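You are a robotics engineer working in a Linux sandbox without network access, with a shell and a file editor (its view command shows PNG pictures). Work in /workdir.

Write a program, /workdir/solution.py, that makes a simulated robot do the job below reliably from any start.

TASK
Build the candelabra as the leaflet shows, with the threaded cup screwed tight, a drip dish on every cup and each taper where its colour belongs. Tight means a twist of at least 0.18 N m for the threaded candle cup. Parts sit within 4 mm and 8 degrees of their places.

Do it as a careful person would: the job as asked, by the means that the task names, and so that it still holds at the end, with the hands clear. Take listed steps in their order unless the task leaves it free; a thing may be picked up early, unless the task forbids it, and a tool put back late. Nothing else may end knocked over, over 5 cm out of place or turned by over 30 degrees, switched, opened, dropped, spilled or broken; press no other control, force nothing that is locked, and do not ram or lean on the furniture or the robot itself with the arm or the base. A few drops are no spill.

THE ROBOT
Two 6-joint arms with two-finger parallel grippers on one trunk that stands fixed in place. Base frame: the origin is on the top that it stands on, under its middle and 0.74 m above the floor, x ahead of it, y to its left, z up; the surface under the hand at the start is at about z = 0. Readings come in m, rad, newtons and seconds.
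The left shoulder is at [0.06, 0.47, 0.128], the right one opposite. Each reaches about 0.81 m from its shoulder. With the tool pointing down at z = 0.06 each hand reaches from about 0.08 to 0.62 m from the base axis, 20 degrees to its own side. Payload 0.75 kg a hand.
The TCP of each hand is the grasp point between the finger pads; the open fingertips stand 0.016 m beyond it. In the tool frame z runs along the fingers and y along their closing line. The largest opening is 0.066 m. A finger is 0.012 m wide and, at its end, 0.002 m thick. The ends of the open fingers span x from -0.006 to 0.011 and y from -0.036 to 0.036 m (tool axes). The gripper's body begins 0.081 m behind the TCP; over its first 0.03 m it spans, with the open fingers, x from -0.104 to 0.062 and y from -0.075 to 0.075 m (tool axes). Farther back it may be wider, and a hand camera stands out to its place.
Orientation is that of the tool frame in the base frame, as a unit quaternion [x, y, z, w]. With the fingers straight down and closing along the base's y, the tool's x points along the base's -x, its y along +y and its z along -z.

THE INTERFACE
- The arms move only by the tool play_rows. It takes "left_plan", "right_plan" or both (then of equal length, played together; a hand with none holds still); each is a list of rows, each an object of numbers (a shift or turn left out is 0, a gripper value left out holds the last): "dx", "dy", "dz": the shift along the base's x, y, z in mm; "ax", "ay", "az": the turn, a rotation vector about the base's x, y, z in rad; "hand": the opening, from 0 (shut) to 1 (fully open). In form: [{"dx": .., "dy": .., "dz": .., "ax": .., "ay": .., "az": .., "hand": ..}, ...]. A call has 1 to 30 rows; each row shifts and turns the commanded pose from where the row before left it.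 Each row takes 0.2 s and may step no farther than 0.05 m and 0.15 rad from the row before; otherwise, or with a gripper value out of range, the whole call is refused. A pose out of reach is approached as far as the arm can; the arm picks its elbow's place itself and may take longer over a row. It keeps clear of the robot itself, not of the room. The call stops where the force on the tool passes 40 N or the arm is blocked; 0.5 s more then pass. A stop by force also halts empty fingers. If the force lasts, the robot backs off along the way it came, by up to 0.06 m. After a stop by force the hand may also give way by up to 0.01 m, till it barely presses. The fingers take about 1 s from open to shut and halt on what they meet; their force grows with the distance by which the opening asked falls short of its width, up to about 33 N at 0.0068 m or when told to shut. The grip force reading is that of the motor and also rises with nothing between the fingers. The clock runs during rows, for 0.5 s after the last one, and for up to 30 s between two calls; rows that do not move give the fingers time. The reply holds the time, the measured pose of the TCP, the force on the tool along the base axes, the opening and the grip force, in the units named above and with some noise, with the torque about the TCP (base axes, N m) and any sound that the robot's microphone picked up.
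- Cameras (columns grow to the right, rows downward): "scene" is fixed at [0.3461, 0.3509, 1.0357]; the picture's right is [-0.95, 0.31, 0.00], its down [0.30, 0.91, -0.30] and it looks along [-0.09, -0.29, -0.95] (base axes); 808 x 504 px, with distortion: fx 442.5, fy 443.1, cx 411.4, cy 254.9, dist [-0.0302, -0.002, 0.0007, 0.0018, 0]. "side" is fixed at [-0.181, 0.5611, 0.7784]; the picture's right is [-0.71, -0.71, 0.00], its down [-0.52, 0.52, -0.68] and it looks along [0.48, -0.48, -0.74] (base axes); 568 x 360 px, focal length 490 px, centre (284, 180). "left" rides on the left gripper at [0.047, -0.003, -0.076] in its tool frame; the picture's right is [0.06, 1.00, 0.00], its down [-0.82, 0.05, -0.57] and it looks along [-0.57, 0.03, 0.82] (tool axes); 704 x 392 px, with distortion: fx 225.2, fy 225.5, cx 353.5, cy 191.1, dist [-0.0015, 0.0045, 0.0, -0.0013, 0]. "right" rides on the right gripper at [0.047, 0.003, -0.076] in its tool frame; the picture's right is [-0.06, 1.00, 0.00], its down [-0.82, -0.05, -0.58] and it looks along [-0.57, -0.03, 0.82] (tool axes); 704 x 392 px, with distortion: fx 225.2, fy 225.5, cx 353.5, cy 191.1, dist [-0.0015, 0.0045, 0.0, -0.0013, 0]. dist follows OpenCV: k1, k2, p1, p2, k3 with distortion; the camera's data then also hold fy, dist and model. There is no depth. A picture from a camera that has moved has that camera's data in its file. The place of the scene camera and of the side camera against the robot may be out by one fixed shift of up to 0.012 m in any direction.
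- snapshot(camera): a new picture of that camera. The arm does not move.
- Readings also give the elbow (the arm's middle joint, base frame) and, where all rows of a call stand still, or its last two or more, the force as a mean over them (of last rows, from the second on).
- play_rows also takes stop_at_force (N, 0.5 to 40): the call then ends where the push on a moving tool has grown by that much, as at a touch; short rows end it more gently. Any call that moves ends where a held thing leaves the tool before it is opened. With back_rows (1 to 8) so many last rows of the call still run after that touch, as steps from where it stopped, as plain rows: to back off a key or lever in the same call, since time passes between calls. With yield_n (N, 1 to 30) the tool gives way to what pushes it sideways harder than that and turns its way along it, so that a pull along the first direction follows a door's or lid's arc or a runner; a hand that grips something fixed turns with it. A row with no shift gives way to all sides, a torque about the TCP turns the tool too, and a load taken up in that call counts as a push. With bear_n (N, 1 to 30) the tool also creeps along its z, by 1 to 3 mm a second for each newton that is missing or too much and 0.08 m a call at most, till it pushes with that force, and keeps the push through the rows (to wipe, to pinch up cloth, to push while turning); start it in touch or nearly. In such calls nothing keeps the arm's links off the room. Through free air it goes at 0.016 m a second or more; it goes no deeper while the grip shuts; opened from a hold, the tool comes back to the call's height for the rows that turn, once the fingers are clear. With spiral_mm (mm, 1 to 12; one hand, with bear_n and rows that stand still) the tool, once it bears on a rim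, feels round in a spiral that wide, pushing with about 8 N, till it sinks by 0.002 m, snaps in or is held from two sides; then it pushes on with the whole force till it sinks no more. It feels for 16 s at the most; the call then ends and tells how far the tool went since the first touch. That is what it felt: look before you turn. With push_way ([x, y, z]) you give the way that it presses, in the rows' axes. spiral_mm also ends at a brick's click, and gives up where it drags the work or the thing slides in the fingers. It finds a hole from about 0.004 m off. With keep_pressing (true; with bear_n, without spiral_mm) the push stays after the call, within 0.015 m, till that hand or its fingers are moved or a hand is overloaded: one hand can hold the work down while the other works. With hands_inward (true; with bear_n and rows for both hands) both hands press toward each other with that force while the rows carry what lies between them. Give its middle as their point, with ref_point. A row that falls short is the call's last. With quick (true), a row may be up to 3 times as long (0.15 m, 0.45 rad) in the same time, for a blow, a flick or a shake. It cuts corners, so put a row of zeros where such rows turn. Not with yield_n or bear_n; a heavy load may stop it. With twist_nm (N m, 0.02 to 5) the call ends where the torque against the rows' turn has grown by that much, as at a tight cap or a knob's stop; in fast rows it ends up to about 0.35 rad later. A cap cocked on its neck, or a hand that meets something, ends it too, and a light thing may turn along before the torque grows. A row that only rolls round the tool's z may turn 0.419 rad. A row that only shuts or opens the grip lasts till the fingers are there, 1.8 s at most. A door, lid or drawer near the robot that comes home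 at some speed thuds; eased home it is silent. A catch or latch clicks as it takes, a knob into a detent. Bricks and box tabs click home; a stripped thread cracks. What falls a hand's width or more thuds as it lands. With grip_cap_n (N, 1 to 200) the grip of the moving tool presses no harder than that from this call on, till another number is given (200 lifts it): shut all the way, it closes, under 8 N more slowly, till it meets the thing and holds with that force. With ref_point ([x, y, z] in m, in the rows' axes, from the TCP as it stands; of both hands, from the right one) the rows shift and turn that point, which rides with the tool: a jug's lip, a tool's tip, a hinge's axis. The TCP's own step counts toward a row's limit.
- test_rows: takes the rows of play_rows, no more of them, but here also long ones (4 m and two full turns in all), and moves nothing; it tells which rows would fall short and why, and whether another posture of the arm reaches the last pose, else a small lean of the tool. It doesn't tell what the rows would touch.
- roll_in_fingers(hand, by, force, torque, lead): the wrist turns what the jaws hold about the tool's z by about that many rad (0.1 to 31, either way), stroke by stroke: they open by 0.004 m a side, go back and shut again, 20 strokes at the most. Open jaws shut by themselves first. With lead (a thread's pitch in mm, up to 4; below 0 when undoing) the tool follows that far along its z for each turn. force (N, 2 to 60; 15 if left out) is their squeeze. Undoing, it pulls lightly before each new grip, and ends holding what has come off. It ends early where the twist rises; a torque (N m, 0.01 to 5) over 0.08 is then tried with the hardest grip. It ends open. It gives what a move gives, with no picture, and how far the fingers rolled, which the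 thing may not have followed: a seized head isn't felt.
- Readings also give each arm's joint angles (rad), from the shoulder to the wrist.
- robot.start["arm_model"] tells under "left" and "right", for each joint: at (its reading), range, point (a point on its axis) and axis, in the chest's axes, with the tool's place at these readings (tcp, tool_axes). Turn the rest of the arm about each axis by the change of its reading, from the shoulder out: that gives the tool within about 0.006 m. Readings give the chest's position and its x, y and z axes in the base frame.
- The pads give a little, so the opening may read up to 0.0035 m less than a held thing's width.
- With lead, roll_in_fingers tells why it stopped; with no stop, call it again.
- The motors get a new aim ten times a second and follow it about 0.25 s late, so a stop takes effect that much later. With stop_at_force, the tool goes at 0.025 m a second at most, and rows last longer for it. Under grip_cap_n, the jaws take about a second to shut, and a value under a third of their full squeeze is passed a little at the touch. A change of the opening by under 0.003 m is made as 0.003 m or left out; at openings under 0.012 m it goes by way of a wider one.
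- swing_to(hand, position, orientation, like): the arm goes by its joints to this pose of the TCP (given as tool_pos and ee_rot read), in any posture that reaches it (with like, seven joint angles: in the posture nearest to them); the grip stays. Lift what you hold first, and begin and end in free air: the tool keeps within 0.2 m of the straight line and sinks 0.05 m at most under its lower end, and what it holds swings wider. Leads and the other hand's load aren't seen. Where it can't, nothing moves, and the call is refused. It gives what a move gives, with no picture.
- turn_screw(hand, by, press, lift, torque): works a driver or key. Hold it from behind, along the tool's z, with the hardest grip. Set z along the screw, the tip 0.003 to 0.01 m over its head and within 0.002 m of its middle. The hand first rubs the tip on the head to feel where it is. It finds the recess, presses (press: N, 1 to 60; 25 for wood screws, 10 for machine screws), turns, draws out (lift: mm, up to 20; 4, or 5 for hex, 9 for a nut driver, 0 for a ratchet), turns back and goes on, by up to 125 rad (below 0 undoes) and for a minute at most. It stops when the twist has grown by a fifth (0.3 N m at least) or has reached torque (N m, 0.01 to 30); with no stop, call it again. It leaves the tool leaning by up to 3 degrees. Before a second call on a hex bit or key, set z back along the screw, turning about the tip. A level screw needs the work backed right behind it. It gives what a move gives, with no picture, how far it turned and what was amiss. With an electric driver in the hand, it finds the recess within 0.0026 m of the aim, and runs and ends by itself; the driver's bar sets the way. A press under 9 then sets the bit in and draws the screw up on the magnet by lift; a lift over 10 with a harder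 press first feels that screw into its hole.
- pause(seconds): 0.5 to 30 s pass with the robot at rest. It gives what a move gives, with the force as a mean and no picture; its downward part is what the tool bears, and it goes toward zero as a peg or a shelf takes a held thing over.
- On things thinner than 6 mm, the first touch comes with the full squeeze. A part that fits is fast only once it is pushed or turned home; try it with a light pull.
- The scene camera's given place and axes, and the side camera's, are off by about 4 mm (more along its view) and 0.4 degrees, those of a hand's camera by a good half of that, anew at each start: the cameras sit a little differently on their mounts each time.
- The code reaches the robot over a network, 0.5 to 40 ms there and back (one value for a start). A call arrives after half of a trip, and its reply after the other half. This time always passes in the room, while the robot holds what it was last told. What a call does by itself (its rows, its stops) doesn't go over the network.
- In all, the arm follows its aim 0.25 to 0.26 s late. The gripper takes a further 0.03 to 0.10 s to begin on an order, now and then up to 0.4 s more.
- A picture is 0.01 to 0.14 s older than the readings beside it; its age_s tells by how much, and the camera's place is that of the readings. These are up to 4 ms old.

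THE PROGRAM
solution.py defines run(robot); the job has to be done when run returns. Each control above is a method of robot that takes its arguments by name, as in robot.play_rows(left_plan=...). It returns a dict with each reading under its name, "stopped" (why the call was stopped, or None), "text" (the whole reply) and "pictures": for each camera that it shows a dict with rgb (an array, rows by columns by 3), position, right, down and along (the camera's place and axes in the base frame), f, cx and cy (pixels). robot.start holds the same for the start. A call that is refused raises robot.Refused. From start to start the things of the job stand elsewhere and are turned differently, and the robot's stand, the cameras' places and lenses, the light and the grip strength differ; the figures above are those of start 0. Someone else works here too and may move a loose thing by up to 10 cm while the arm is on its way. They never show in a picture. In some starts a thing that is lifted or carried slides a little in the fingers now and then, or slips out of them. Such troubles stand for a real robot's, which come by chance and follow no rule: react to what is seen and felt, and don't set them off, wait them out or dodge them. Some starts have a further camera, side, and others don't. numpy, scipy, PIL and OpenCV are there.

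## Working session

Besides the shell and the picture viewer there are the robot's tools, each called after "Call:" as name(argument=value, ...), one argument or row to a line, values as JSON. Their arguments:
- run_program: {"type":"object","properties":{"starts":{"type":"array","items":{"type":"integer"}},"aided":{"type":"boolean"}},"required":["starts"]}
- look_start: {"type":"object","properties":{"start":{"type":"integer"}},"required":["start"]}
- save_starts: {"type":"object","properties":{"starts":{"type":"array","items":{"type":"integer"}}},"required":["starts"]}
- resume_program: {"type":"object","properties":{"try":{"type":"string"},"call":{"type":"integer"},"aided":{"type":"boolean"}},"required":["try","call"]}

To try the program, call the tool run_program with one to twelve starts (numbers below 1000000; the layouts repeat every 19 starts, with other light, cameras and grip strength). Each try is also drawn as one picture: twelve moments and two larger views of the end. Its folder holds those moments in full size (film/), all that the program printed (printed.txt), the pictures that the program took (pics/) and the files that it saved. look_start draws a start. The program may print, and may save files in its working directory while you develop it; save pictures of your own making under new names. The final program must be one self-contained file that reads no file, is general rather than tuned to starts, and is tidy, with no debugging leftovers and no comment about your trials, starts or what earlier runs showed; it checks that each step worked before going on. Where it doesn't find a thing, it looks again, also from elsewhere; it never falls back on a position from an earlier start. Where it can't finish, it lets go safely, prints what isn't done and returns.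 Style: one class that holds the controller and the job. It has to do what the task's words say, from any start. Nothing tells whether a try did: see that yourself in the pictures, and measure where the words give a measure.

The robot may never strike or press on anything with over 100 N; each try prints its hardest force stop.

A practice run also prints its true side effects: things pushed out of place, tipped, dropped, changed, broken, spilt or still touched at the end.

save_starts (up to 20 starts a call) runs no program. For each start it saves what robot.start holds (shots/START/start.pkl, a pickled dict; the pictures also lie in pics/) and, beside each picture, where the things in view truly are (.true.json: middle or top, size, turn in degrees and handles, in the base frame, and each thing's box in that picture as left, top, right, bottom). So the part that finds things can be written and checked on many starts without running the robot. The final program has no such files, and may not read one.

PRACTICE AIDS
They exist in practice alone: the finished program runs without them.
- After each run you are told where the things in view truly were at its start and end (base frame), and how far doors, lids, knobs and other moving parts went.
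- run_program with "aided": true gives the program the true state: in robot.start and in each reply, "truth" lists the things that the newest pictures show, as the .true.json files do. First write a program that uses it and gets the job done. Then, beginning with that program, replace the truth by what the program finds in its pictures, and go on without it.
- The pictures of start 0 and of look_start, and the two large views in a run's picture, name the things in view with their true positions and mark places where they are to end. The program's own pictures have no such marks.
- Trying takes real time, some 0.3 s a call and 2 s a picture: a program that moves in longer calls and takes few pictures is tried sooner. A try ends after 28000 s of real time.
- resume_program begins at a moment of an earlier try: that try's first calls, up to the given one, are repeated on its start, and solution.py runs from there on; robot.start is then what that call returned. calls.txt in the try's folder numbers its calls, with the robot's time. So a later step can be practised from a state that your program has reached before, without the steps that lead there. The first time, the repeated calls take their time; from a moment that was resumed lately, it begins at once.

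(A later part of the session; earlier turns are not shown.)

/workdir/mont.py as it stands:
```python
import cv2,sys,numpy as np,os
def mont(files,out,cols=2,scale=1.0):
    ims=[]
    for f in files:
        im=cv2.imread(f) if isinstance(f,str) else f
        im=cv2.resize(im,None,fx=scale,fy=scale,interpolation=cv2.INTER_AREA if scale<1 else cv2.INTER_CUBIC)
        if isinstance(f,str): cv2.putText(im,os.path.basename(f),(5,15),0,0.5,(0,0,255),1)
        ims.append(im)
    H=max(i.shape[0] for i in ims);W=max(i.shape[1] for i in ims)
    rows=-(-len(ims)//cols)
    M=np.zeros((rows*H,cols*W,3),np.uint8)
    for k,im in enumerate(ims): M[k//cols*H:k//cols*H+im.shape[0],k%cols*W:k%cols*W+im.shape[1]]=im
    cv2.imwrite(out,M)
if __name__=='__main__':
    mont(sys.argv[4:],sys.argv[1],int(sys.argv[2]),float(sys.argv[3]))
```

Call:
run_program(
  starts=[124,125,126,127,128,129,130,131,132,133,134,135],
)

```text
start 124: the program ran to its end; ended at 1084 s after 703 calls; force stops 0; side effects: none; picture: runs/043_start124/film.png
truly, at the start (base frame, m): candelabra foot middle [0.282, -0.007, 0.085], turned -20.0 degrees; long candelabra arm middle [0.369, 0.199, 0.023], turned -11.0 degrees; china bead middle [0.407, 0.449, 0.012], turned 153.0 degrees; short candelabra arm middle [0.119, 0.177, 0.023], turned 107.0 degrees; china collar middle [0.273, 0.34, 0.005], turned 166.0 degrees; drip dish middle [0.53, -0.045, 0.006], turned 118.0 degrees; blue taper middle [0.42, -0.069, 0.068], turned -2.0 degrees; drip dish middle [0.112, -0.007, 0.006], turned -27.0 degrees; blue taper middle [0.414, -0.225, 0.068], turned -2.0 degrees; drip dish middle [0.132, -0.099, 0.006], turned 119.0 degrees; pink taper middle [0.413, -0.277, 0.068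], turned -2.0 degrees; drip dish middle [0.439, 0.058, 0.006], turned 36.0 degrees; pink taper middle [0.418, -0.121, 0.068], turned -2.0 degrees; drip dish middle [0.485, -0.381, 0.006], turned -173.0 degrees; cream taper middle [0.416, -0.173, 0.068], turned -2.0 degrees; threaded candle cup middle [0.424, 0.34, 0.019], turned 112.0 degrees
truly, at the end (base frame, m): candelabra foot middle [0.283, 0.038, 0.085], turned -23.0 degrees; long candelabra arm middle [0.283, 0.038, 0.111], turned -112.0 degrees; china bead middle [0.284, 0.039, 0.118], turned 99.0 degrees; short candelabra arm middle [0.283, 0.038, 0.153], turned 158.0 degrees; china collar middle [0.283, 0.038, 0.153], turned 73.0 degrees; drip dish middle [0.21, 0.069, 0.155], turned 97.0 degrees; blue taper middle [0.324, 0.141, 0.172], turned -24.0 degrees; drip dish middle [0.284, 0.038, 0.183], turned -69.0 degrees; blue taper middle [0.242, -0.064, 0.172], turned 46.0 degrees; drip dish middle [0.357, 0.007, 0.155], turned 99.0 degrees; pink taper middle [0.357, 0.007, 0.214], turned 6.0 degrees; drip dish middle [0.325, 0.141, 0.113], turned 75.0 degrees; pink taper middle [0.209, 0.068, 0.214], turned 26.0 degrees; drip dish middle [0.243, -0.064, 0.114], turned -104.0 degrees; cream taper middle [0.283, 0.038, 0.242], turned 86.0 degrees; threaded candle cup middle [0.283, 0.038, 0.181], turned 6.0 degrees
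The candelabra is built.

start 125: the program ran to its end; ended at 1076 s after 674 calls; force stops 0; side effects: none; picture: runs/043_start125/film.png
truly, at the start (base frame, m): candelabra foot middle [0.255, 0.134, 0.085], turned -179.0 degrees; long candelabra arm middle [0.394, 0.378, 0.023], turned 58.0 degrees; china bead middle [0.391, 0.139, 0.012], turned -43.0 degrees; short candelabra arm middle [0.207, 0.347, 0.023], turned -114.0 degrees; china collar middle [0.115, 0.012, 0.005], turned 0.0 degrees; drip dish middle [0.186, -0.198, 0.006], turned 101.0 degrees; blue taper middle [0.367, -0.013, 0.068], turned -1.0 degrees; drip dish middle [0.272, -0.048, 0.006], turned -174.0 degrees; blue taper middle [0.363, -0.168, 0.068], turned -1.0 degrees; drip dish middle [0.159, -0.112, 0.006], turned 4.0 degrees; pink taper middle [0.361, -0.22, 0.068], turned -1.0 degrees; drip dish middle [0.536, 0.082, 0.006], turned 106.0 degrees; pink taper middle [0.365, -0.064, 0.068], turned -1.0 degrees; drip dish middle [0.495, -0.085, 0.006], turned -164.0 degrees; cream taper middle [0.364, -0.116, 0.068], turned -1.0 degrees; threaded candle cup middle [0.042, 0.174, 0.019], turned -154.0 degrees
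truly, at the end (base frame, m): candelabra foot middle [0.254, 0.134, 0.085], turned 180.0 degrees; long candelabra arm middle [0.254, 0.134, 0.111], turned 2.0 degrees; china bead middle [0.255, 0.134, 0.118], turned -13.0 degrees; short candelabra arm middle [0.254, 0.134, 0.153], turned 90.0 degrees; china collar middle [0.254, 0.135, 0.153], turned 109.0 degrees; drip dish middle [0.254, 0.134, 0.183], turned 53.0 degrees; blue taper middle [0.144, 0.131, 0.172], turned -130.0 degrees; drip dish middle [0.255, 0.214, 0.155], turned 97.0 degrees; blue taper middle [0.364, 0.136, 0.172], turned 92.0 degrees; drip dish middle [0.144, 0.132, 0.114], turned 25.0 degrees; pink taper middle [0.253, 0.053, 0.214], turned 8.0 degrees; drip dish middle [0.364, 0.136, 0.114], turned 141.0 degrees; pink taper middle [0.254, 0.213, 0.214], turned -51.0 degrees; drip dish middle [0.254, 0.054, 0.155], turned -134.0 degrees; cream taper middle [0.254, 0.135, 0.242], turned -11.0 degrees; threaded candle cup middle [0.254, 0.134, 0.181], turned 3.0 degrees
Trouble: the dish isn't where it was.
The candelabra is built.

start 126: the program ran to its end; ended at 1082 s after 695 calls; force stops 0; side effects: none; picture: runs/043_start126/film.png
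truly, at the start (base frame, m): candelabra foot middle [0.366, 0.061, 0.085], turned 13.0 degrees; long candelabra arm middle [0.249, 0.325, 0.023], turned -92.0 degrees; china bead middle [0.416, 0.382, 0.012], turned 119.0 degrees; short candelabra arm middle [0.327, 0.294, 0.023], turned -90.0 degrees; china collar middle [0.449, 0.21, 0.005], turned -178.0 degrees; drip dish middle [0.093, 0.011, 0.006], turned 78.0 degrees; blue taper middle [0.42, -0.071, 0.068], turned 0.0 degrees; drip dish middle [0.521, -0.065, 0.006], turned 108.0 degrees; blue taper middle [0.42, -0.227, 0.068], turned 0.0 degrees; drip dish middle [0.224, -0.161, 0.006], turned 119.0 degrees; pink taper middle [0.42, -0.279, 0.068], turned 0.0 degrees; drip dish middle [0.276, -0.259, 0.006], turned -84.0 degrees; pink taper middle [0.42, -0.123, 0.068], turned 0.0 degrees; drip dish middle [0.633, -0.189, 0.006], turned 132.0 degrees; cream taper middle [0.42, -0.175, 0.068], turned 0.0 degrees; threaded candle cup middle [0.097, 0.232, 0.019], turned 130.0 degrees
truly, at the end (base frame, m): candelabra foot middle [0.292, 0.105, 0.085], turned 8.0 degrees; long candelabra arm middle [0.292, 0.105, 0.111], turned -172.0 degrees; china bead middle [0.291, 0.105, 0.118], turned 44.0 degrees; short candelabra arm middle [0.291, 0.105, 0.153], turned -81.0 degrees; china collar middle [0.291, 0.105, 0.153], turned -170.0 degrees; drip dish middle [0.292, 0.104, 0.183], turned 26.0 degrees; blue taper middle [0.401, 0.121, 0.172], turned 29.0 degrees; drip dish middle [0.278, 0.183, 0.155], turned 106.0 degrees; blue taper middle [0.183, 0.089, 0.172], turned 118.0 degrees; drip dish middle [0.401, 0.121, 0.114], turned 104.0 degrees; pink taper middle [0.279, 0.184, 0.214], turned 99.0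 degrees; drip dish middle [0.305, 0.025, 0.155], turned -125.0 degrees; pink taper middle [0.304, 0.025, 0.214], turned 9.0 degrees; drip dish middle [0.184, 0.091, 0.114], turned -136.0 degrees; cream taper middle [0.292, 0.105, 0.242], turned 78.0 degrees; threaded candle cup middle [0.292, 0.105, 0.181], turned -10.0 degrees
Trouble: the foot isn't where it was.
The candelabra is built.

start 127: the program ran to its end; ended at 1290 s after 770 calls; force stops 0; side effects: none; picture: runs/043_start127/film.png
truly, at the start (base frame, m): candelabra foot middle [0.322, 0.117, 0.085], turned -80.0 degrees; long candelabra arm middle [0.248, 0.443, 0.023], turned 86.0 degrees; china bead middle [0.435, 0.112, 0.012], turned -2.0 degrees; short candelabra arm middle [0.315, 0.335, 0.023], turned -90.0 degrees; china collar middle [0.18, 0.27, 0.005], turned -71.0 degrees; drip dish middle [0.159, 0.104, 0.006], turned -14.0 degrees; blue taper middle [0.346, -0.027, 0.068], turned 20.0 degrees; drip dish middle [0.172, -0.147, 0.006], turned -154.0 degrees; blue taper middle [0.399, -0.174, 0.068], turned 20.0 degrees; drip dish middle [0.542, -0.223, 0.006], turned -59.0 degrees; pink taper middle [0.417, -0.223, 0.068], turned 20.0 degrees; drip dish middle [0.544, -0.084, 0.006], turned 61.0 degrees; pink taper middle [0.364, -0.076, 0.068], turned 20.0 degrees; drip dish middle [0.176, -0.296, 0.006], turned -17.0 degrees; cream taper middle [0.381, -0.125, 0.068], turned 20.0 degrees; threaded candle cup middle [0.405, 0.411, 0.019], turned 157.0 degrees
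truly, at the end (base frame, m): candelabra foot middle [0.322, 0.116, 0.085], turned -80.0 degrees; long candelabra arm middle [0.321, 0.116, 0.111], turned -171.0 degrees; china bead middle [0.322, 0.115, 0.118], turned -32.0 degrees; short candelabra arm middle [0.322, 0.116, 0.153], turned -80.0 degrees; china collar middle [0.322, 0.115, 0.153], turned 9.0 degrees; drip dish middle [0.212, 0.097, 0.114], turned 14.0 degrees; blue taper middle [0.431, 0.133, 0.172], turned -71.0 degrees; drip dish middle [0.431, 0.133, 0.113], turned -145.0 degrees; blue taper middle [0.213, 0.098, 0.172], turned 110.0 degrees; drip dish middle [0.308, 0.195, 0.155], turned 166.0 degrees; pink taper middle [0.307, 0.195, 0.214], turned 161.0 degrees; drip dish middle [0.337, 0.037, 0.155], turned 105.0 degrees; pink taper middle [0.336, 0.037, 0.214], turned 52.0 degrees; drip dish middle [0.321, 0.115, 0.183], turned -109.0 degrees; cream taper middle [0.322, 0.116, 0.242], turned 71.0 degrees; threaded candle cup middle [0.322, 0.116, 0.181], turned 12.0 degrees
Trouble: the dish isn't where it was.
The candelabra is built.

start 128: the program ran to its end; ended at 1096 s after 687 calls; force stops 0; side effects: none; picture: runs/043_start128/film.png
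truly, at the start (base frame, m): candelabra foot middle [0.417, 0.049, 0.085], turned -92.0 degrees; long candelabra arm middle [0.138, 0.127, 0.023], turned 1.0 degrees; china bead middle [0.474, 0.19, 0.012], turned -61.0 degrees; short candelabra arm middle [0.384, 0.302, 0.023], turned -87.0 degrees; china collar middle [0.464, 0.259, 0.005], turned 10.0 degrees; drip dish middle [0.299, 0.246, 0.006], turned 166.0 degrees; blue taper middle [0.427, -0.068, 0.068], turned 2.0 degrees; drip dish middle [0.202, -0.135, 0.006], turned 126.0 degrees; blue taper middle [0.432, -0.224, 0.068], turned 2.0 degrees; drip dish middle [0.304, -0.296, 0.006], turned -29.0 degrees; pink taper middle [0.434, -0.276, 0.068], turned 2.0 degrees; drip dish middle [0.215, -0.004, 0.006], turned 30.0 degrees; pink taper middle [0.429, -0.12, 0.068], turned 2.0 degrees; drip dish middle [0.567, -0.037, 0.006], turned -89.0 degrees; cream taper middle [0.431, -0.172, 0.068], turned 2.0 degrees; threaded candle cup middle [0.079, 0.249, 0.019], turned -40.0 degrees
truly, at the end (base frame, m): candelabra foot middle [0.338, 0.051, 0.085], turned -91.0 degrees; long candelabra arm middle [0.338, 0.051, 0.111], turned 179.0 degrees; china bead middle [0.338, 0.051, 0.118], turned -61.0 degrees; short candelabra arm middle [0.338, 0.05, 0.153], turned -91.0 degrees; china collar middle [0.337, 0.051, 0.153], turned -23.0 degrees; drip dish middle [0.228, 0.051, 0.114], turned 176.0 degrees; blue taper middle [0.228, 0.052, 0.172], turned 5.0 degrees; drip dish middle [0.448, 0.049, 0.113], turned 178.0 degrees; blue taper middle [0.448, 0.049, 0.172], turned 72.0 degrees; drip dish middle [0.339, 0.13, 0.155], turned 42.0 degrees; pink taper middle [0.339, 0.13, 0.214], turned -28.0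 degrees; drip dish middle [0.338, 0.05, 0.183], turned -2.0 degrees; pink taper middle [0.337, -0.03, 0.214], turned 21.0 degrees; drip dish middle [0.337, -0.029, 0.155], turned -70.0 degrees; cream taper middle [0.338, 0.05, 0.242], turned -9.0 degrees; threaded candle cup middle [0.338, 0.051, 0.181], turned 13.0 degrees
The candelabra is built.

start 129: the program ran to its end; ended at 1194 s after 734 calls; force stops 0; side effects: none; picture: runs/043_start129/film.png
truly, at the start (base frame, m): candelabra foot middle [0.362, 0.079, 0.085], turned -90.0 degrees; long candelabra arm middle [0.127, 0.325, 0.023], turned 170.0 degrees; china bead middle [0.485, 0.072, 0.012], turned -152.0 degrees; short candelabra arm middle [0.32, 0.272, 0.023], turned -73.0 degrees; china collar middle [0.448, 0.394, 0.005], turned 86.0 degrees; drip dish middle [0.302, -0.123, 0.006], turned 13.0 degrees; blue taper middle [0.407, -0.031, 0.068], turned -6.0 degrees; drip dish middle [0.236, 0.02, 0.006], turned 157.0 degrees; blue taper middle [0.39, -0.186, 0.068], turned -6.0 degrees; drip dish middle [0.148, 0.098, 0.006], turned 87.0 degrees; pink taper middle [0.384, -0.238, 0.068], turned -6.0 degrees; drip dish middle [0.481, -0.28, 0.006], turned 79.0 degrees; pink taper middle [0.402, -0.083, 0.068], turned -6.0 degrees; drip dish middle [0.348, -0.398, 0.006], turned -135.0 degrees; cream taper middle [0.396, -0.135, 0.068], turned -6.0 degrees; threaded candle cup middle [0.354, 0.443, 0.019], turned -17.0 degrees
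truly, at the end (base frame, m): candelabra foot middle [0.359, 0.079, 0.085], turned -93.0 degrees; long candelabra arm middle [0.358, 0.079, 0.111], turned -3.0 degrees; china bead middle [0.358, 0.079, 0.118], turned -161.0 degrees; short candelabra arm middle [0.359, 0.078, 0.153], turned -93.0 degrees; china collar middle [0.358, 0.078, 0.153], turned 14.0 degrees; drip dish middle [0.248, 0.085, 0.114], turned -1.0 degrees; blue taper middle [0.249, 0.085, 0.172], turned -10.0 degrees; drip dish middle [0.359, 0.078, 0.183], turned 138.0 degrees; blue taper middle [0.468, 0.072, 0.172], turned 39.0 degrees; drip dish middle [0.467, 0.072, 0.114], turned 133.0 degrees; pink taper middle [0.362, 0.159, 0.214], turned 68.0 degrees; drip dish middle [0.361, 0.158, 0.155], turned -173.0 degrees; pink taper middle [0.355, -0.002, 0.214], turned -9.0 degrees; drip dish middle [0.356, -0.002, 0.155], turned -167.0 degrees; cream taper middle [0.359, 0.079, 0.242], turned -39.0 degrees; threaded candle cup middle [0.359, 0.079, 0.181], turned 30.0 degrees
The candelabra is built.

start 130: the program ran to its end; ended at 1071 s after 706 calls; force stops 0; side effects: none; picture: runs/043_start130/film.png
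truly, at the start (base frame, m): candelabra foot middle [0.228, -0.06, 0.085], turned -170.0 degrees; long candelabra arm middle [0.149, 0.203, 0.023], turned -72.0 degrees; china bead middle [0.405, 0.084, 0.012], turned 160.0 degrees; short candelabra arm middle [0.277, 0.229, 0.023], turned 92.0 degrees; china collar middle [0.447, 0.157, 0.005], turned 122.0 degrees; drip dish middle [0.539, -0.046, 0.006], turned -89.0 degrees; blue taper middle [0.36, -0.015, 0.068], turned 12.0 degrees; drip dish middle [0.61, -0.152, 0.006], turned 169.0 degrees; blue taper middle [0.392, -0.167, 0.068], turned 12.0 degrees; drip dish middle [0.143, -0.303, 0.006], turned -93.0 degrees; pink taper middle [0.403, -0.218, 0.068], turned 12.0 degrees; drip dish middle [0.425, -0.304, 0.006], turned -9.0 degrees; pink taper middle [0.371, -0.066, 0.068], turned 12.0 degrees; drip dish middle [0.163, -0.196, 0.006], turned -73.0 degrees; cream taper middle [0.382, -0.116, 0.068], turned 12.0 degrees; threaded candle cup middle [0.357, 0.191, 0.019], turned 89.0 degrees
truly, at the end (base frame, m): candelabra foot middle [0.227, -0.059, 0.085], turned -171.0 degrees; long candelabra arm middle [0.227, -0.059, 0.111], turned -81.0 degrees; china bead middle [0.227, -0.059, 0.118], turned 78.0 degrees; short candelabra arm middle [0.227, -0.06, 0.153], turned 9.0 degrees; china collar middle [0.227, -0.059, 0.153], turned -28.0 degrees; drip dish middle [0.306, -0.048, 0.155], turned 0.0 degrees; blue taper middle [0.209, 0.049, 0.172], turned 2.0 degrees; drip dish middle [0.227, -0.06, 0.183], turned -161.0 degrees; blue taper middle [0.245, -0.168, 0.172], turned 42.0 degrees; drip dish middle [0.148, -0.072, 0.155], turned -114.0 degrees; pink taper middle [0.148, -0.073, 0.214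], turned 100.0 degrees; drip dish middle [0.209, 0.049, 0.114], turned 21.0 degrees; pink taper middle [0.306, -0.048, 0.214], turned -49.0 degrees; drip dish middle [0.246, -0.167, 0.114], turned -75.0 degrees; cream taper middle [0.227, -0.06, 0.242], turned 11.0 degrees; threaded candle cup middle [0.227, -0.059, 0.181], turned 74.0 degrees
Trouble: the foot isn't where it was.
Trouble: the dish slipped out of the fingers.
The candelabra is built.

start 131: the program ran to its end; ended at 1203 s after 695 calls; force stops 0; side effects: none; picture: runs/043_start131/film.png
truly, at the start (base frame, m): candelabra foot middle [0.172, 0.038, 0.085], turned -174.0 degrees; long candelabra arm middle [0.418, 0.381, 0.023], turned -88.0 degrees; china bead middle [0.274, 0.372, 0.012], turned -156.0 degrees; short candelabra arm middle [0.224, 0.223, 0.023], turned 30.0 degrees; china collar middle [0.352, 0.106, 0.005], turned 109.0 degrees; drip dish middle [0.059, -0.212, 0.006], turned -144.0 degrees; blue taper middle [0.365, 0.011, 0.068], turned 1.0 degrees; drip dish middle [0.071, -0.111, 0.006], turned 8.0 degrees; blue taper middle [0.367, -0.145, 0.068], turned 1.0 degrees; drip dish middle [0.49, -0.185, 0.006], turned 80.0 degrees; pink taper middle [0.368, -0.197, 0.068], turned 1.0 degrees; drip dish middle [0.185, -0.136, 0.006], turned -30.0 degrees; pink taper middle [0.366, -0.041, 0.068], turned 1.0 degrees; drip dish middle [0.386, -0.287, 0.006], turned -26.0 degrees; cream taper middle [0.367, -0.093, 0.068], turned 1.0 degrees; threaded candle cup middle [0.398, 0.196, 0.019], turned -146.0 degrees
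truly, at the end (base frame, m): candelabra foot middle [0.21, 0.037, 0.085], turned -174.0 degrees; long candelabra arm middle [0.211, 0.038, 0.111], turned 95.0 degrees; china bead middle [0.21, 0.037, 0.118], turned 110.0 degrees; short candelabra arm middle [0.21, 0.038, 0.153], turned -175.0 degrees; china collar middle [0.211, 0.038, 0.153], turned 54.0 degrees; drip dish middle [0.29, 0.044, 0.155], turned -178.0 degrees; blue taper middle [0.201, 0.147, 0.172], turned 55.0 degrees; drip dish middle [0.211, 0.037, 0.183], turned -56.0 degrees; blue taper middle [0.22, -0.072, 0.172], turned 46.0 degrees; drip dish middle [0.22, -0.072, 0.114], turned 155.0 degrees; pink taper middle [0.29, 0.044, 0.214], turned 27.0 degrees; drip dish middle [0.131, 0.03, 0.155], turned 10.0 degrees; pink taper middle [0.13, 0.031, 0.214], turned -54.0 degrees; drip dish middle [0.202, 0.147, 0.114], turned -101.0 degrees; cream taper middle [0.21, 0.037, 0.242], turned -12.0 degrees; threaded candle cup middle [0.21, 0.037, 0.181], turned -14.0 degrees
Trouble: something on the table has been moved.
The candelabra is built.

start 132: the program ran to its end; ended at 1019 s after 643 calls; force stops 0; side effects: none; picture: runs/043_start132/film.png
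truly, at the start (base frame, m): candelabra foot middle [0.268, -0.042, 0.085], turned 0.0 degrees; long candelabra arm middle [0.246, 0.279, 0.023], turned -96.0 degrees; china bead middle [0.179, 0.088, 0.012], turned -139.0 degrees; short candelabra arm middle [0.315, 0.285, 0.023], turned -90.0 degrees; china collar middle [0.404, 0.284, 0.005], turned 65.0 degrees; drip dish middle [0.171, -0.181, 0.006], turned -120.0 degrees; blue taper middle [0.419, 0.058, 0.068], turned -8.0 degrees; drip dish middle [0.21, -0.379, 0.006], turned 20.0 degrees; blue taper middle [0.396, -0.096, 0.068], turned -8.0 degrees; drip dish middle [0.164, -0.276, 0.006], turned -98.0 degrees; pink taper middle [0.389, -0.148, 0.068], turned -8.0 degrees; drip dish middle [0.563, -0.117, 0.006], turned -160.0 degrees; pink taper middle [0.412, 0.007, 0.068], turned -8.0 degrees; drip dish middle [0.406, -0.289, 0.006], turned -157.0 degrees; cream taper middle [0.404, -0.045, 0.068], turned -8.0 degrees; threaded candle cup middle [0.125, 0.214, 0.019], turned 102.0 degrees
truly, at the end (base frame, m): candelabra foot middle [0.267, -0.039, 0.085], turned -4.0 degrees; long candelabra arm middle [0.267, -0.038, 0.111], turned -93.0 degrees; china bead middle [0.267, -0.038, 0.118], turned -140.0 degrees; short candelabra arm middle [0.267, -0.038, 0.153], turned 176.0 degrees; china collar middle [0.267, -0.038, 0.153], turned 30.0 degrees; drip dish middle [0.347, -0.044, 0.155], turned -164.0 degrees; blue taper middle [0.273, 0.072, 0.172], turned -21.0 degrees; drip dish middle [0.267, -0.039, 0.183], turned -165.0 degrees; blue taper middle [0.263, -0.148, 0.172], turned -32.0 degrees; drip dish middle [0.188, -0.033, 0.155], turned -103.0 degrees; pink taper middle [0.187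, -0.033, 0.214], turned 25.0 degrees; drip dish middle [0.262, -0.148, 0.114], turned -147.0 degrees; pink taper middle [0.347, -0.043, 0.214], turned -53.0 degrees; drip dish middle [0.274, 0.071, 0.113], turned -158.0 degrees; cream taper middle [0.267, -0.039, 0.242], turned -73.0 degrees; threaded candle cup middle [0.267, -0.039, 0.181], turned 9.0 degrees
The candelabra is built.

start 133: the program ran to its end; ended at 957 s after 632 calls; force stops 0; side effects: none; picture: runs/043_start133/film.png
truly, at the start (base frame, m): candelabra foot middle [0.247, 0.074, 0.085], turned 178.0 degrees; long candelabra arm middle [0.21, 0.311, 0.023], turned 92.0 degrees; china bead middle [0.28, -0.084, 0.012], turned 81.0 degrees; short candelabra arm middle [0.311, 0.356, 0.023], turned 103.0 degrees; china collar middle [0.414, 0.423, 0.005], turned 61.0 degrees; drip dish middle [0.221, -0.255, 0.006], turned -142.0 degrees; blue taper middle [0.412, -0.07, 0.068], turned 1.0 degrees; drip dish middle [0.523, -0.263, 0.006], turned 21.0 degrees; blue taper middle [0.414, -0.226, 0.068], turned 1.0 degrees; drip dish middle [0.318, -0.284, 0.006], turned 135.0 degrees; pink taper middle [0.414, -0.278, 0.068], turned 1.0 degrees; drip dish middle [0.434, 0.024, 0.006], turned 142.0 degrees; pink taper middle [0.413, -0.122, 0.068], turned 1.0 degrees; drip dish middle [0.24, -0.166, 0.006], turned 106.0 degrees; cream taper middle [0.413, -0.174, 0.068], turned 1.0 degrees; threaded candle cup middle [0.404, 0.301, 0.019], turned 146.0 degrees
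truly, at the end (base frame, m): candelabra foot middle [0.249, 0.074, 0.085], turned 175.0 degrees; long candelabra arm middle [0.249, 0.074, 0.111], turned 176.0 degrees; china bead middle [0.249, 0.074, 0.118], turned 105.0 degrees; short candelabra arm middle [0.249, 0.074, 0.153], turned 85.0 degrees; china collar middle [0.249, 0.073, 0.153], turned -7.0 degrees; drip dish middle [0.249, 0.073, 0.183], turned 173.0 degrees; blue taper middle [0.359, 0.066, 0.172], turned 89.0 degrees; drip dish middle [0.358, 0.067, 0.114], turned 6.0 degrees; blue taper middle [0.139, 0.081, 0.172], turned 117.0 degrees; drip dish middle [0.243, -0.006, 0.155], turned 170.0 degrees; pink taper middle [0.255, 0.153, 0.214], turned -14.0 degrees; drip dish middle [0.139, 0.08, 0.113], turned 158.0 degrees; pink taper middle [0.242, -0.007, 0.214], turned 45.0 degrees; drip dish middle [0.255, 0.153, 0.155], turned 112.0 degrees; cream taper middle [0.249, 0.074, 0.242], turned 95.0 degrees; threaded candle cup middle [0.249, 0.074, 0.181], turned 6.0 degrees
The candelabra is built.

start 134: the program ran to its end; ended at 1043 s after 660 calls; force stops 0; side effects: none; picture: runs/043_start134/film.png
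truly, at the start (base frame, m): candelabra foot middle [0.329, 0.085, 0.085], turned 166.0 degrees; long candelabra arm middle [0.148, 0.156, 0.023], turned -70.0 degrees; china bead middle [0.384, 0.24, 0.012], turned 70.0 degrees; short candelabra arm middle [0.285, 0.288, 0.023], turned -103.0 degrees; china collar middle [0.481, 0.3, 0.005], turned 172.0 degrees; drip dish middle [0.21, -0.204, 0.006], turned 17.0 degrees; blue taper middle [0.42, -0.071, 0.068], turned 0.0 degrees; drip dish middle [0.512, -0.146, 0.006], turned 61.0 degrees; blue taper middle [0.42, -0.227, 0.068], turned 0.0 degrees; drip dish middle [0.185, -0.343, 0.006], turned 174.0 degrees; pink taper middle [0.42, -0.279, 0.068], turned 0.0 degrees; drip dish middle [0.468, 0.029, 0.006], turned -63.0 degrees; pink taper middle [0.42, -0.123, 0.068], turned 0.0 degrees; drip dish middle [0.283, -0.095, 0.006], turned 112.0 degrees; cream taper middle [0.42, -0.175, 0.068], turned 0.0 degrees; threaded candle cup middle [0.47, 0.141, 0.019], turned 139.0 degrees
truly, at the end (base frame, m): candelabra foot middle [0.329, 0.085, 0.085], turned 166.0 degrees; long candelabra arm middle [0.328, 0.085, 0.111], turned -102.0 degrees; china bead middle [0.329, 0.085, 0.118], turned 106.0 degrees; short candelabra arm middle [0.329, 0.085, 0.153], turned -14.0 degrees; china collar middle [0.328, 0.085, 0.153], turned 126.0 degrees; drip dish middle [0.35, 0.192, 0.114], turned 34.0 degrees; blue taper middle [0.351, 0.193, 0.172], turned 173.0 degrees; drip dish middle [0.407, 0.065, 0.155], turned 47.0 degrees; blue taper middle [0.307, -0.023, 0.172], turned 35.0 degrees; drip dish middle [0.328, 0.085, 0.183], turned 86.0 degrees; pink taper middle [0.407, 0.066, 0.214], turned -14.0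 degrees; drip dish middle [0.252, 0.104, 0.155], turned -15.0 degrees; pink taper middle [0.252, 0.104, 0.214], turned 6.0 degrees; drip dish middle [0.307, -0.023, 0.114], turned 179.0 degrees; cream taper middle [0.329, 0.085, 0.242], turned 76.0 degrees; threaded candle cup middle [0.329, 0.085, 0.181], turned 36.0 degrees
The candelabra is built.

start 135: the program ran to its end; ended at 989 s after 637 calls; force stops 0; side effects: none; picture: runs/043_start135/film.png
truly, at the start (base frame, m): candelabra foot middle [0.279, 0.058, 0.085], turned 9.0 degrees; long candelabra arm middle [0.303, 0.345, 0.023], turned -4.0 degrees; china bead middle [0.118, 0.264, 0.012], turned -80.0 degrees; short candelabra arm middle [0.411, 0.15, 0.023], turned -92.0 degrees; china collar middle [0.321, 0.477, 0.005], turned -28.0 degrees; drip dish middle [0.333, 0.229, 0.006], turned 40.0 degrees; blue taper middle [0.419, -0.035, 0.068], turned -4.0 degrees; drip dish middle [0.049, -0.13, 0.006], turned 162.0 degrees; blue taper middle [0.407, -0.191, 0.068], turned -4.0 degrees; drip dish middle [0.251, -0.178, 0.006], turned -34.0 degrees; pink taper middle [0.403, -0.243, 0.068], turned -4.0 degrees; drip dish middle [0.249, -0.307, 0.006], turned 11.0 degrees; pink taper middle [0.415, -0.087, 0.068], turned -4.0 degrees; drip dish middle [0.153, -0.081, 0.006], turned 87.0 degrees; cream taper middle [0.411, -0.139, 0.068], turned -4.0 degrees; threaded candle cup middle [0.163, 0.175, 0.019], turned -165.0 degrees
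truly, at the end (base frame, m): candelabra foot middle [0.278, 0.058, 0.085], turned 8.0 degrees; long candelabra arm middle [0.278, 0.057, 0.111], turned -81.0 degrees; china bead middle [0.278, 0.058, 0.118], turned 9.0 degrees; short candelabra arm middle [0.278, 0.058, 0.153], turned -172.0 degrees; china collar middle [0.277, 0.058, 0.153], turned 1.0 degrees; drip dish middle [0.261, 0.165, 0.114], turned 49.0 degrees; blue taper middle [0.261, 0.166, 0.172], turned -46.0 degrees; drip dish middle [0.278, 0.057, 0.183], turned 89.0 degrees; blue taper middle [0.295, -0.051, 0.172], turned 25.0 degrees; drip dish middle [0.296, -0.051, 0.113], turned -26.0 degrees; pink taper middle [0.357, 0.069, 0.214], turned -35.0 degrees; drip dish middle [0.199, 0.046, 0.155], turned -37.0 degrees; pink taper middle [0.199, 0.046, 0.214], turned 54.0 degrees; drip dish middle [0.356, 0.07, 0.155], turned -143.0 degrees; cream taper middle [0.278, 0.058, 0.242], turned 25.0 degrees; threaded candle cup middle [0.278, 0.058, 0.181], turned 169.0 degrees
The candelabra is built.
```

```bash
cd /workdir; for s in $(seq 124 135); do cmp solution.py runs/043_start$s/solution.py; done; python - <<'EOF'
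import glob,cv2,os
from mont import mont
ims=[]
for s in range(124,136):
    p=sorted(glob.glob(f'runs/043_start{s}/film/*.png'))[-1];im=cv2.imread(p)
    im=cv2.resize(im,(704,int(704*im.shape[0]/im.shape[1])));cv2.putText(im,f'{s} {os.path.basename(p)}',(5,28),0,.9,(0,0,255),2);ims.append(im)
mont(ims,'v/m.png',4,.62)
EOF
grep -n "#" solution.py | cut -c1-150; sed -n 1,14p solution.py; grep -n "^class " solution.py
```

```text
19:# The arms: waist (limits counted towards the trunk), shoulder, elbow, forearm roll, wrist pitch, wrist roll.
27:# The soft joints: rad by which one trails its aim, and rad more of that and of sag for each N m that it bears.
30:LEAST_REVERSAL = np.array([1, 6, 1, 1, 1, 1]) * 0.001  # a joint that is turned back jumps by about this much
34:CAMERA_PLACE, CAMERA_AXIS = np.array([47, 0, -76]) * MM, np.array([-0.57, 0, 0.82])  # roughly, in the tool's frame
37:# Errors of an arm: joint offsets, sag, backlash, a part that wanders with the posture, base and tool.
42:# Colours as stretches between two values of log red/green, log blue/green and log brightness, all
43:# taken against the green of the table.
56:FINEST_STEP = 0.4 * MM  # outlines so near that a pixel is finer than this are judged in coarser steps
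57:EDGE_ON = 17 * DEGREE  # a dish that is seen flatter than this tells nothing
60:TABLE = ((-0.07, 0.72), (-0.6, 0.62))  # the stretch of x and of y in which things are looked for
66:POST_BASE = 88 * MM  # the height on the foot at which its square post begins
67:BRANCHES = {"long arm": 110, "short arm": 80}  # the arms of the candelabra, with the mm from hub to cup
69:# The tilts (degrees) at which a thing comes to rest: as it is laid out, and after a fall.
73:# How a part is held: its width there, the heights on its axis at which it may be taken, and how far
74:# behind the fingertips that place lies when it stands and when it lies (mm).
80:MOST_DARING = 6 * MM  # so much of the margin round the gripper's body may be given up where there is no other way
81:AMPLE_ROOM = 35 * MM  # with so much round it, an arm goes at full speed
82:RISKY_COST, RISKY_ROOM = 7.0, 5 * MM  # of a transfer that an error of a few mm could make impossible
84:BEST_STAND = (0.29, 0.03)  # where both hands reach all round the candelabra
85:SNUG_TORQUE, TIGHT_TORQUE = 0.16, 0.27  # N m; tight is well over the 0.18 asked for, to cover the reading's error
86:THREAD_LEAD = 0.2 * MM  # for each rad
289:    mirrors = (corners[..., 2].min(axis=1) == 0) & (normals[:, 2] > -0.5) & (kind == "dish")  # they mirror the table
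493:        for ends in (0, np.pi) if tilt % 180 else (0,):  # a lying thing looks much the same end for end
500:    if kind == "leaflet":  # only its lower part stands out against the table
708:    if kind == "dish":  # for one that lies upside down
736:        self.top = 0.17  # the height that the hands keep while it isn't known where the candelabra stands
738:    # What is known: the poses of hands, cameras and things, in one filter.
866:    # Looking.
990:                self.confirm(view, thing, least=0.35)  # glare may blot out much of an outline
1025:        thing.fallen |= fallen or thing.kind == "cup"  # the lying cup rocks over at the least push
1080:        if thing.kind == "taper":  # one that has fallen may lean on the rack
1111:    # Moving.  A move that goes wrong raises RuntimeError, from which the job recovers.
1202:            tool = shift(0, 0, min((self.pose_of(hand) - tool)[2, 3], 0)) @ tool  # going back up would overshoot
1269:    # Planning.
1326:        # The room that is wanted (mm) is less near the ends, from where it widens by so many mm a row.
1506:                steps *= bool(plan.snags)  # a part that is missing is no matter of room
1540:    # Finding things.
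1660:    # The job.
1672:                         self.errands(layout, tapers if self.daring > MOST_DARING / 2 else []))  # they topple easily
1761:            if not hand.stop:  # the soft joints leave the foot short of the goal
1851:        pivot = moved(hand.grasp.pose, hand.grasp.pivot)  # the part may have swung round it
1892:        for attempt in range(10):  # a spiral that is drawn out along the line of sight, where the eye errs most
1979:                hand.grasp = None  # fingers that opened beside the cup would push the candelabra over
1984:            if tight and height > 3 * MM and turned < 15:  # cocked on the thread
2001:            return offset - [0, 0, np.clip(offset[2], -1.5 * MM, 0)]  # a little too high does no harm
2007:        self.loosen(self.post, spread(0, spin=4))  # the candelabra may creep round with the cup
2081:        except Exception as trouble:  # whatever it is, the hands mustn't be left where they are
"""Builds the candelabra of the leaflet with a two-armed robot.

The parts are found by their colour and outline, and their known shapes are then fitted to the edges
in the pictures.  One Kalman filter holds the poses of the parts together with the errors of the arms
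and cameras, so that a hand can be steered by what its own camera sees.
"""
from functools import lru_cache
from itertools import chain, islice
from types import SimpleNamespace as Record

import cv2
import numpy as np
from scipy.spatial import cKDTree
from scipy.spatial.transform import Rotation
717:class CandelabraBuilder:
```

View /workdir/v/m.png

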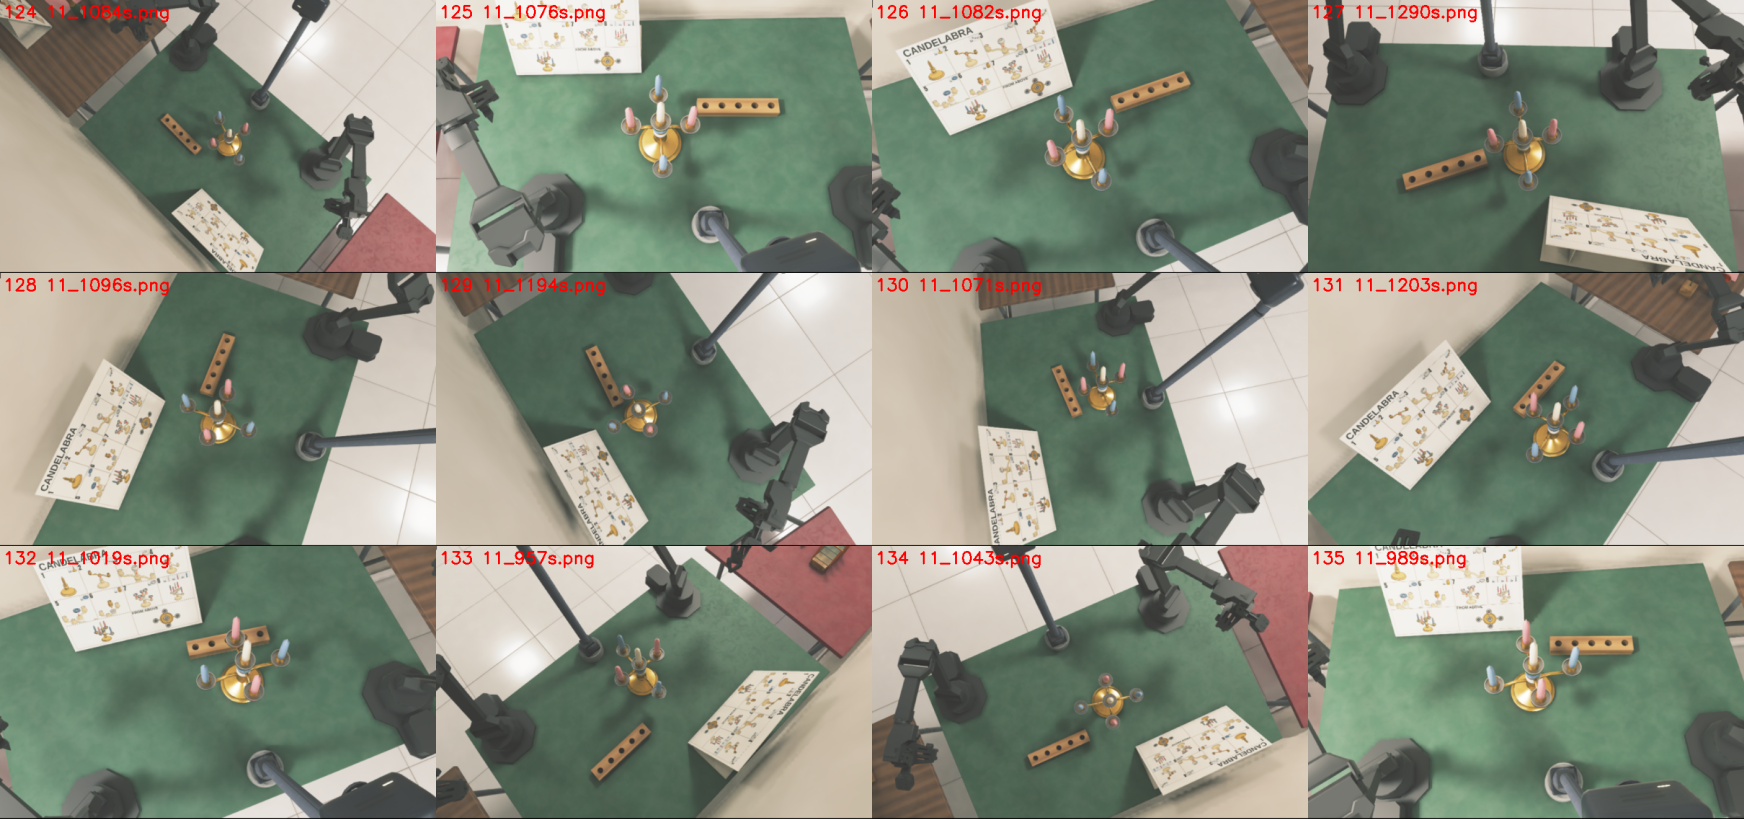

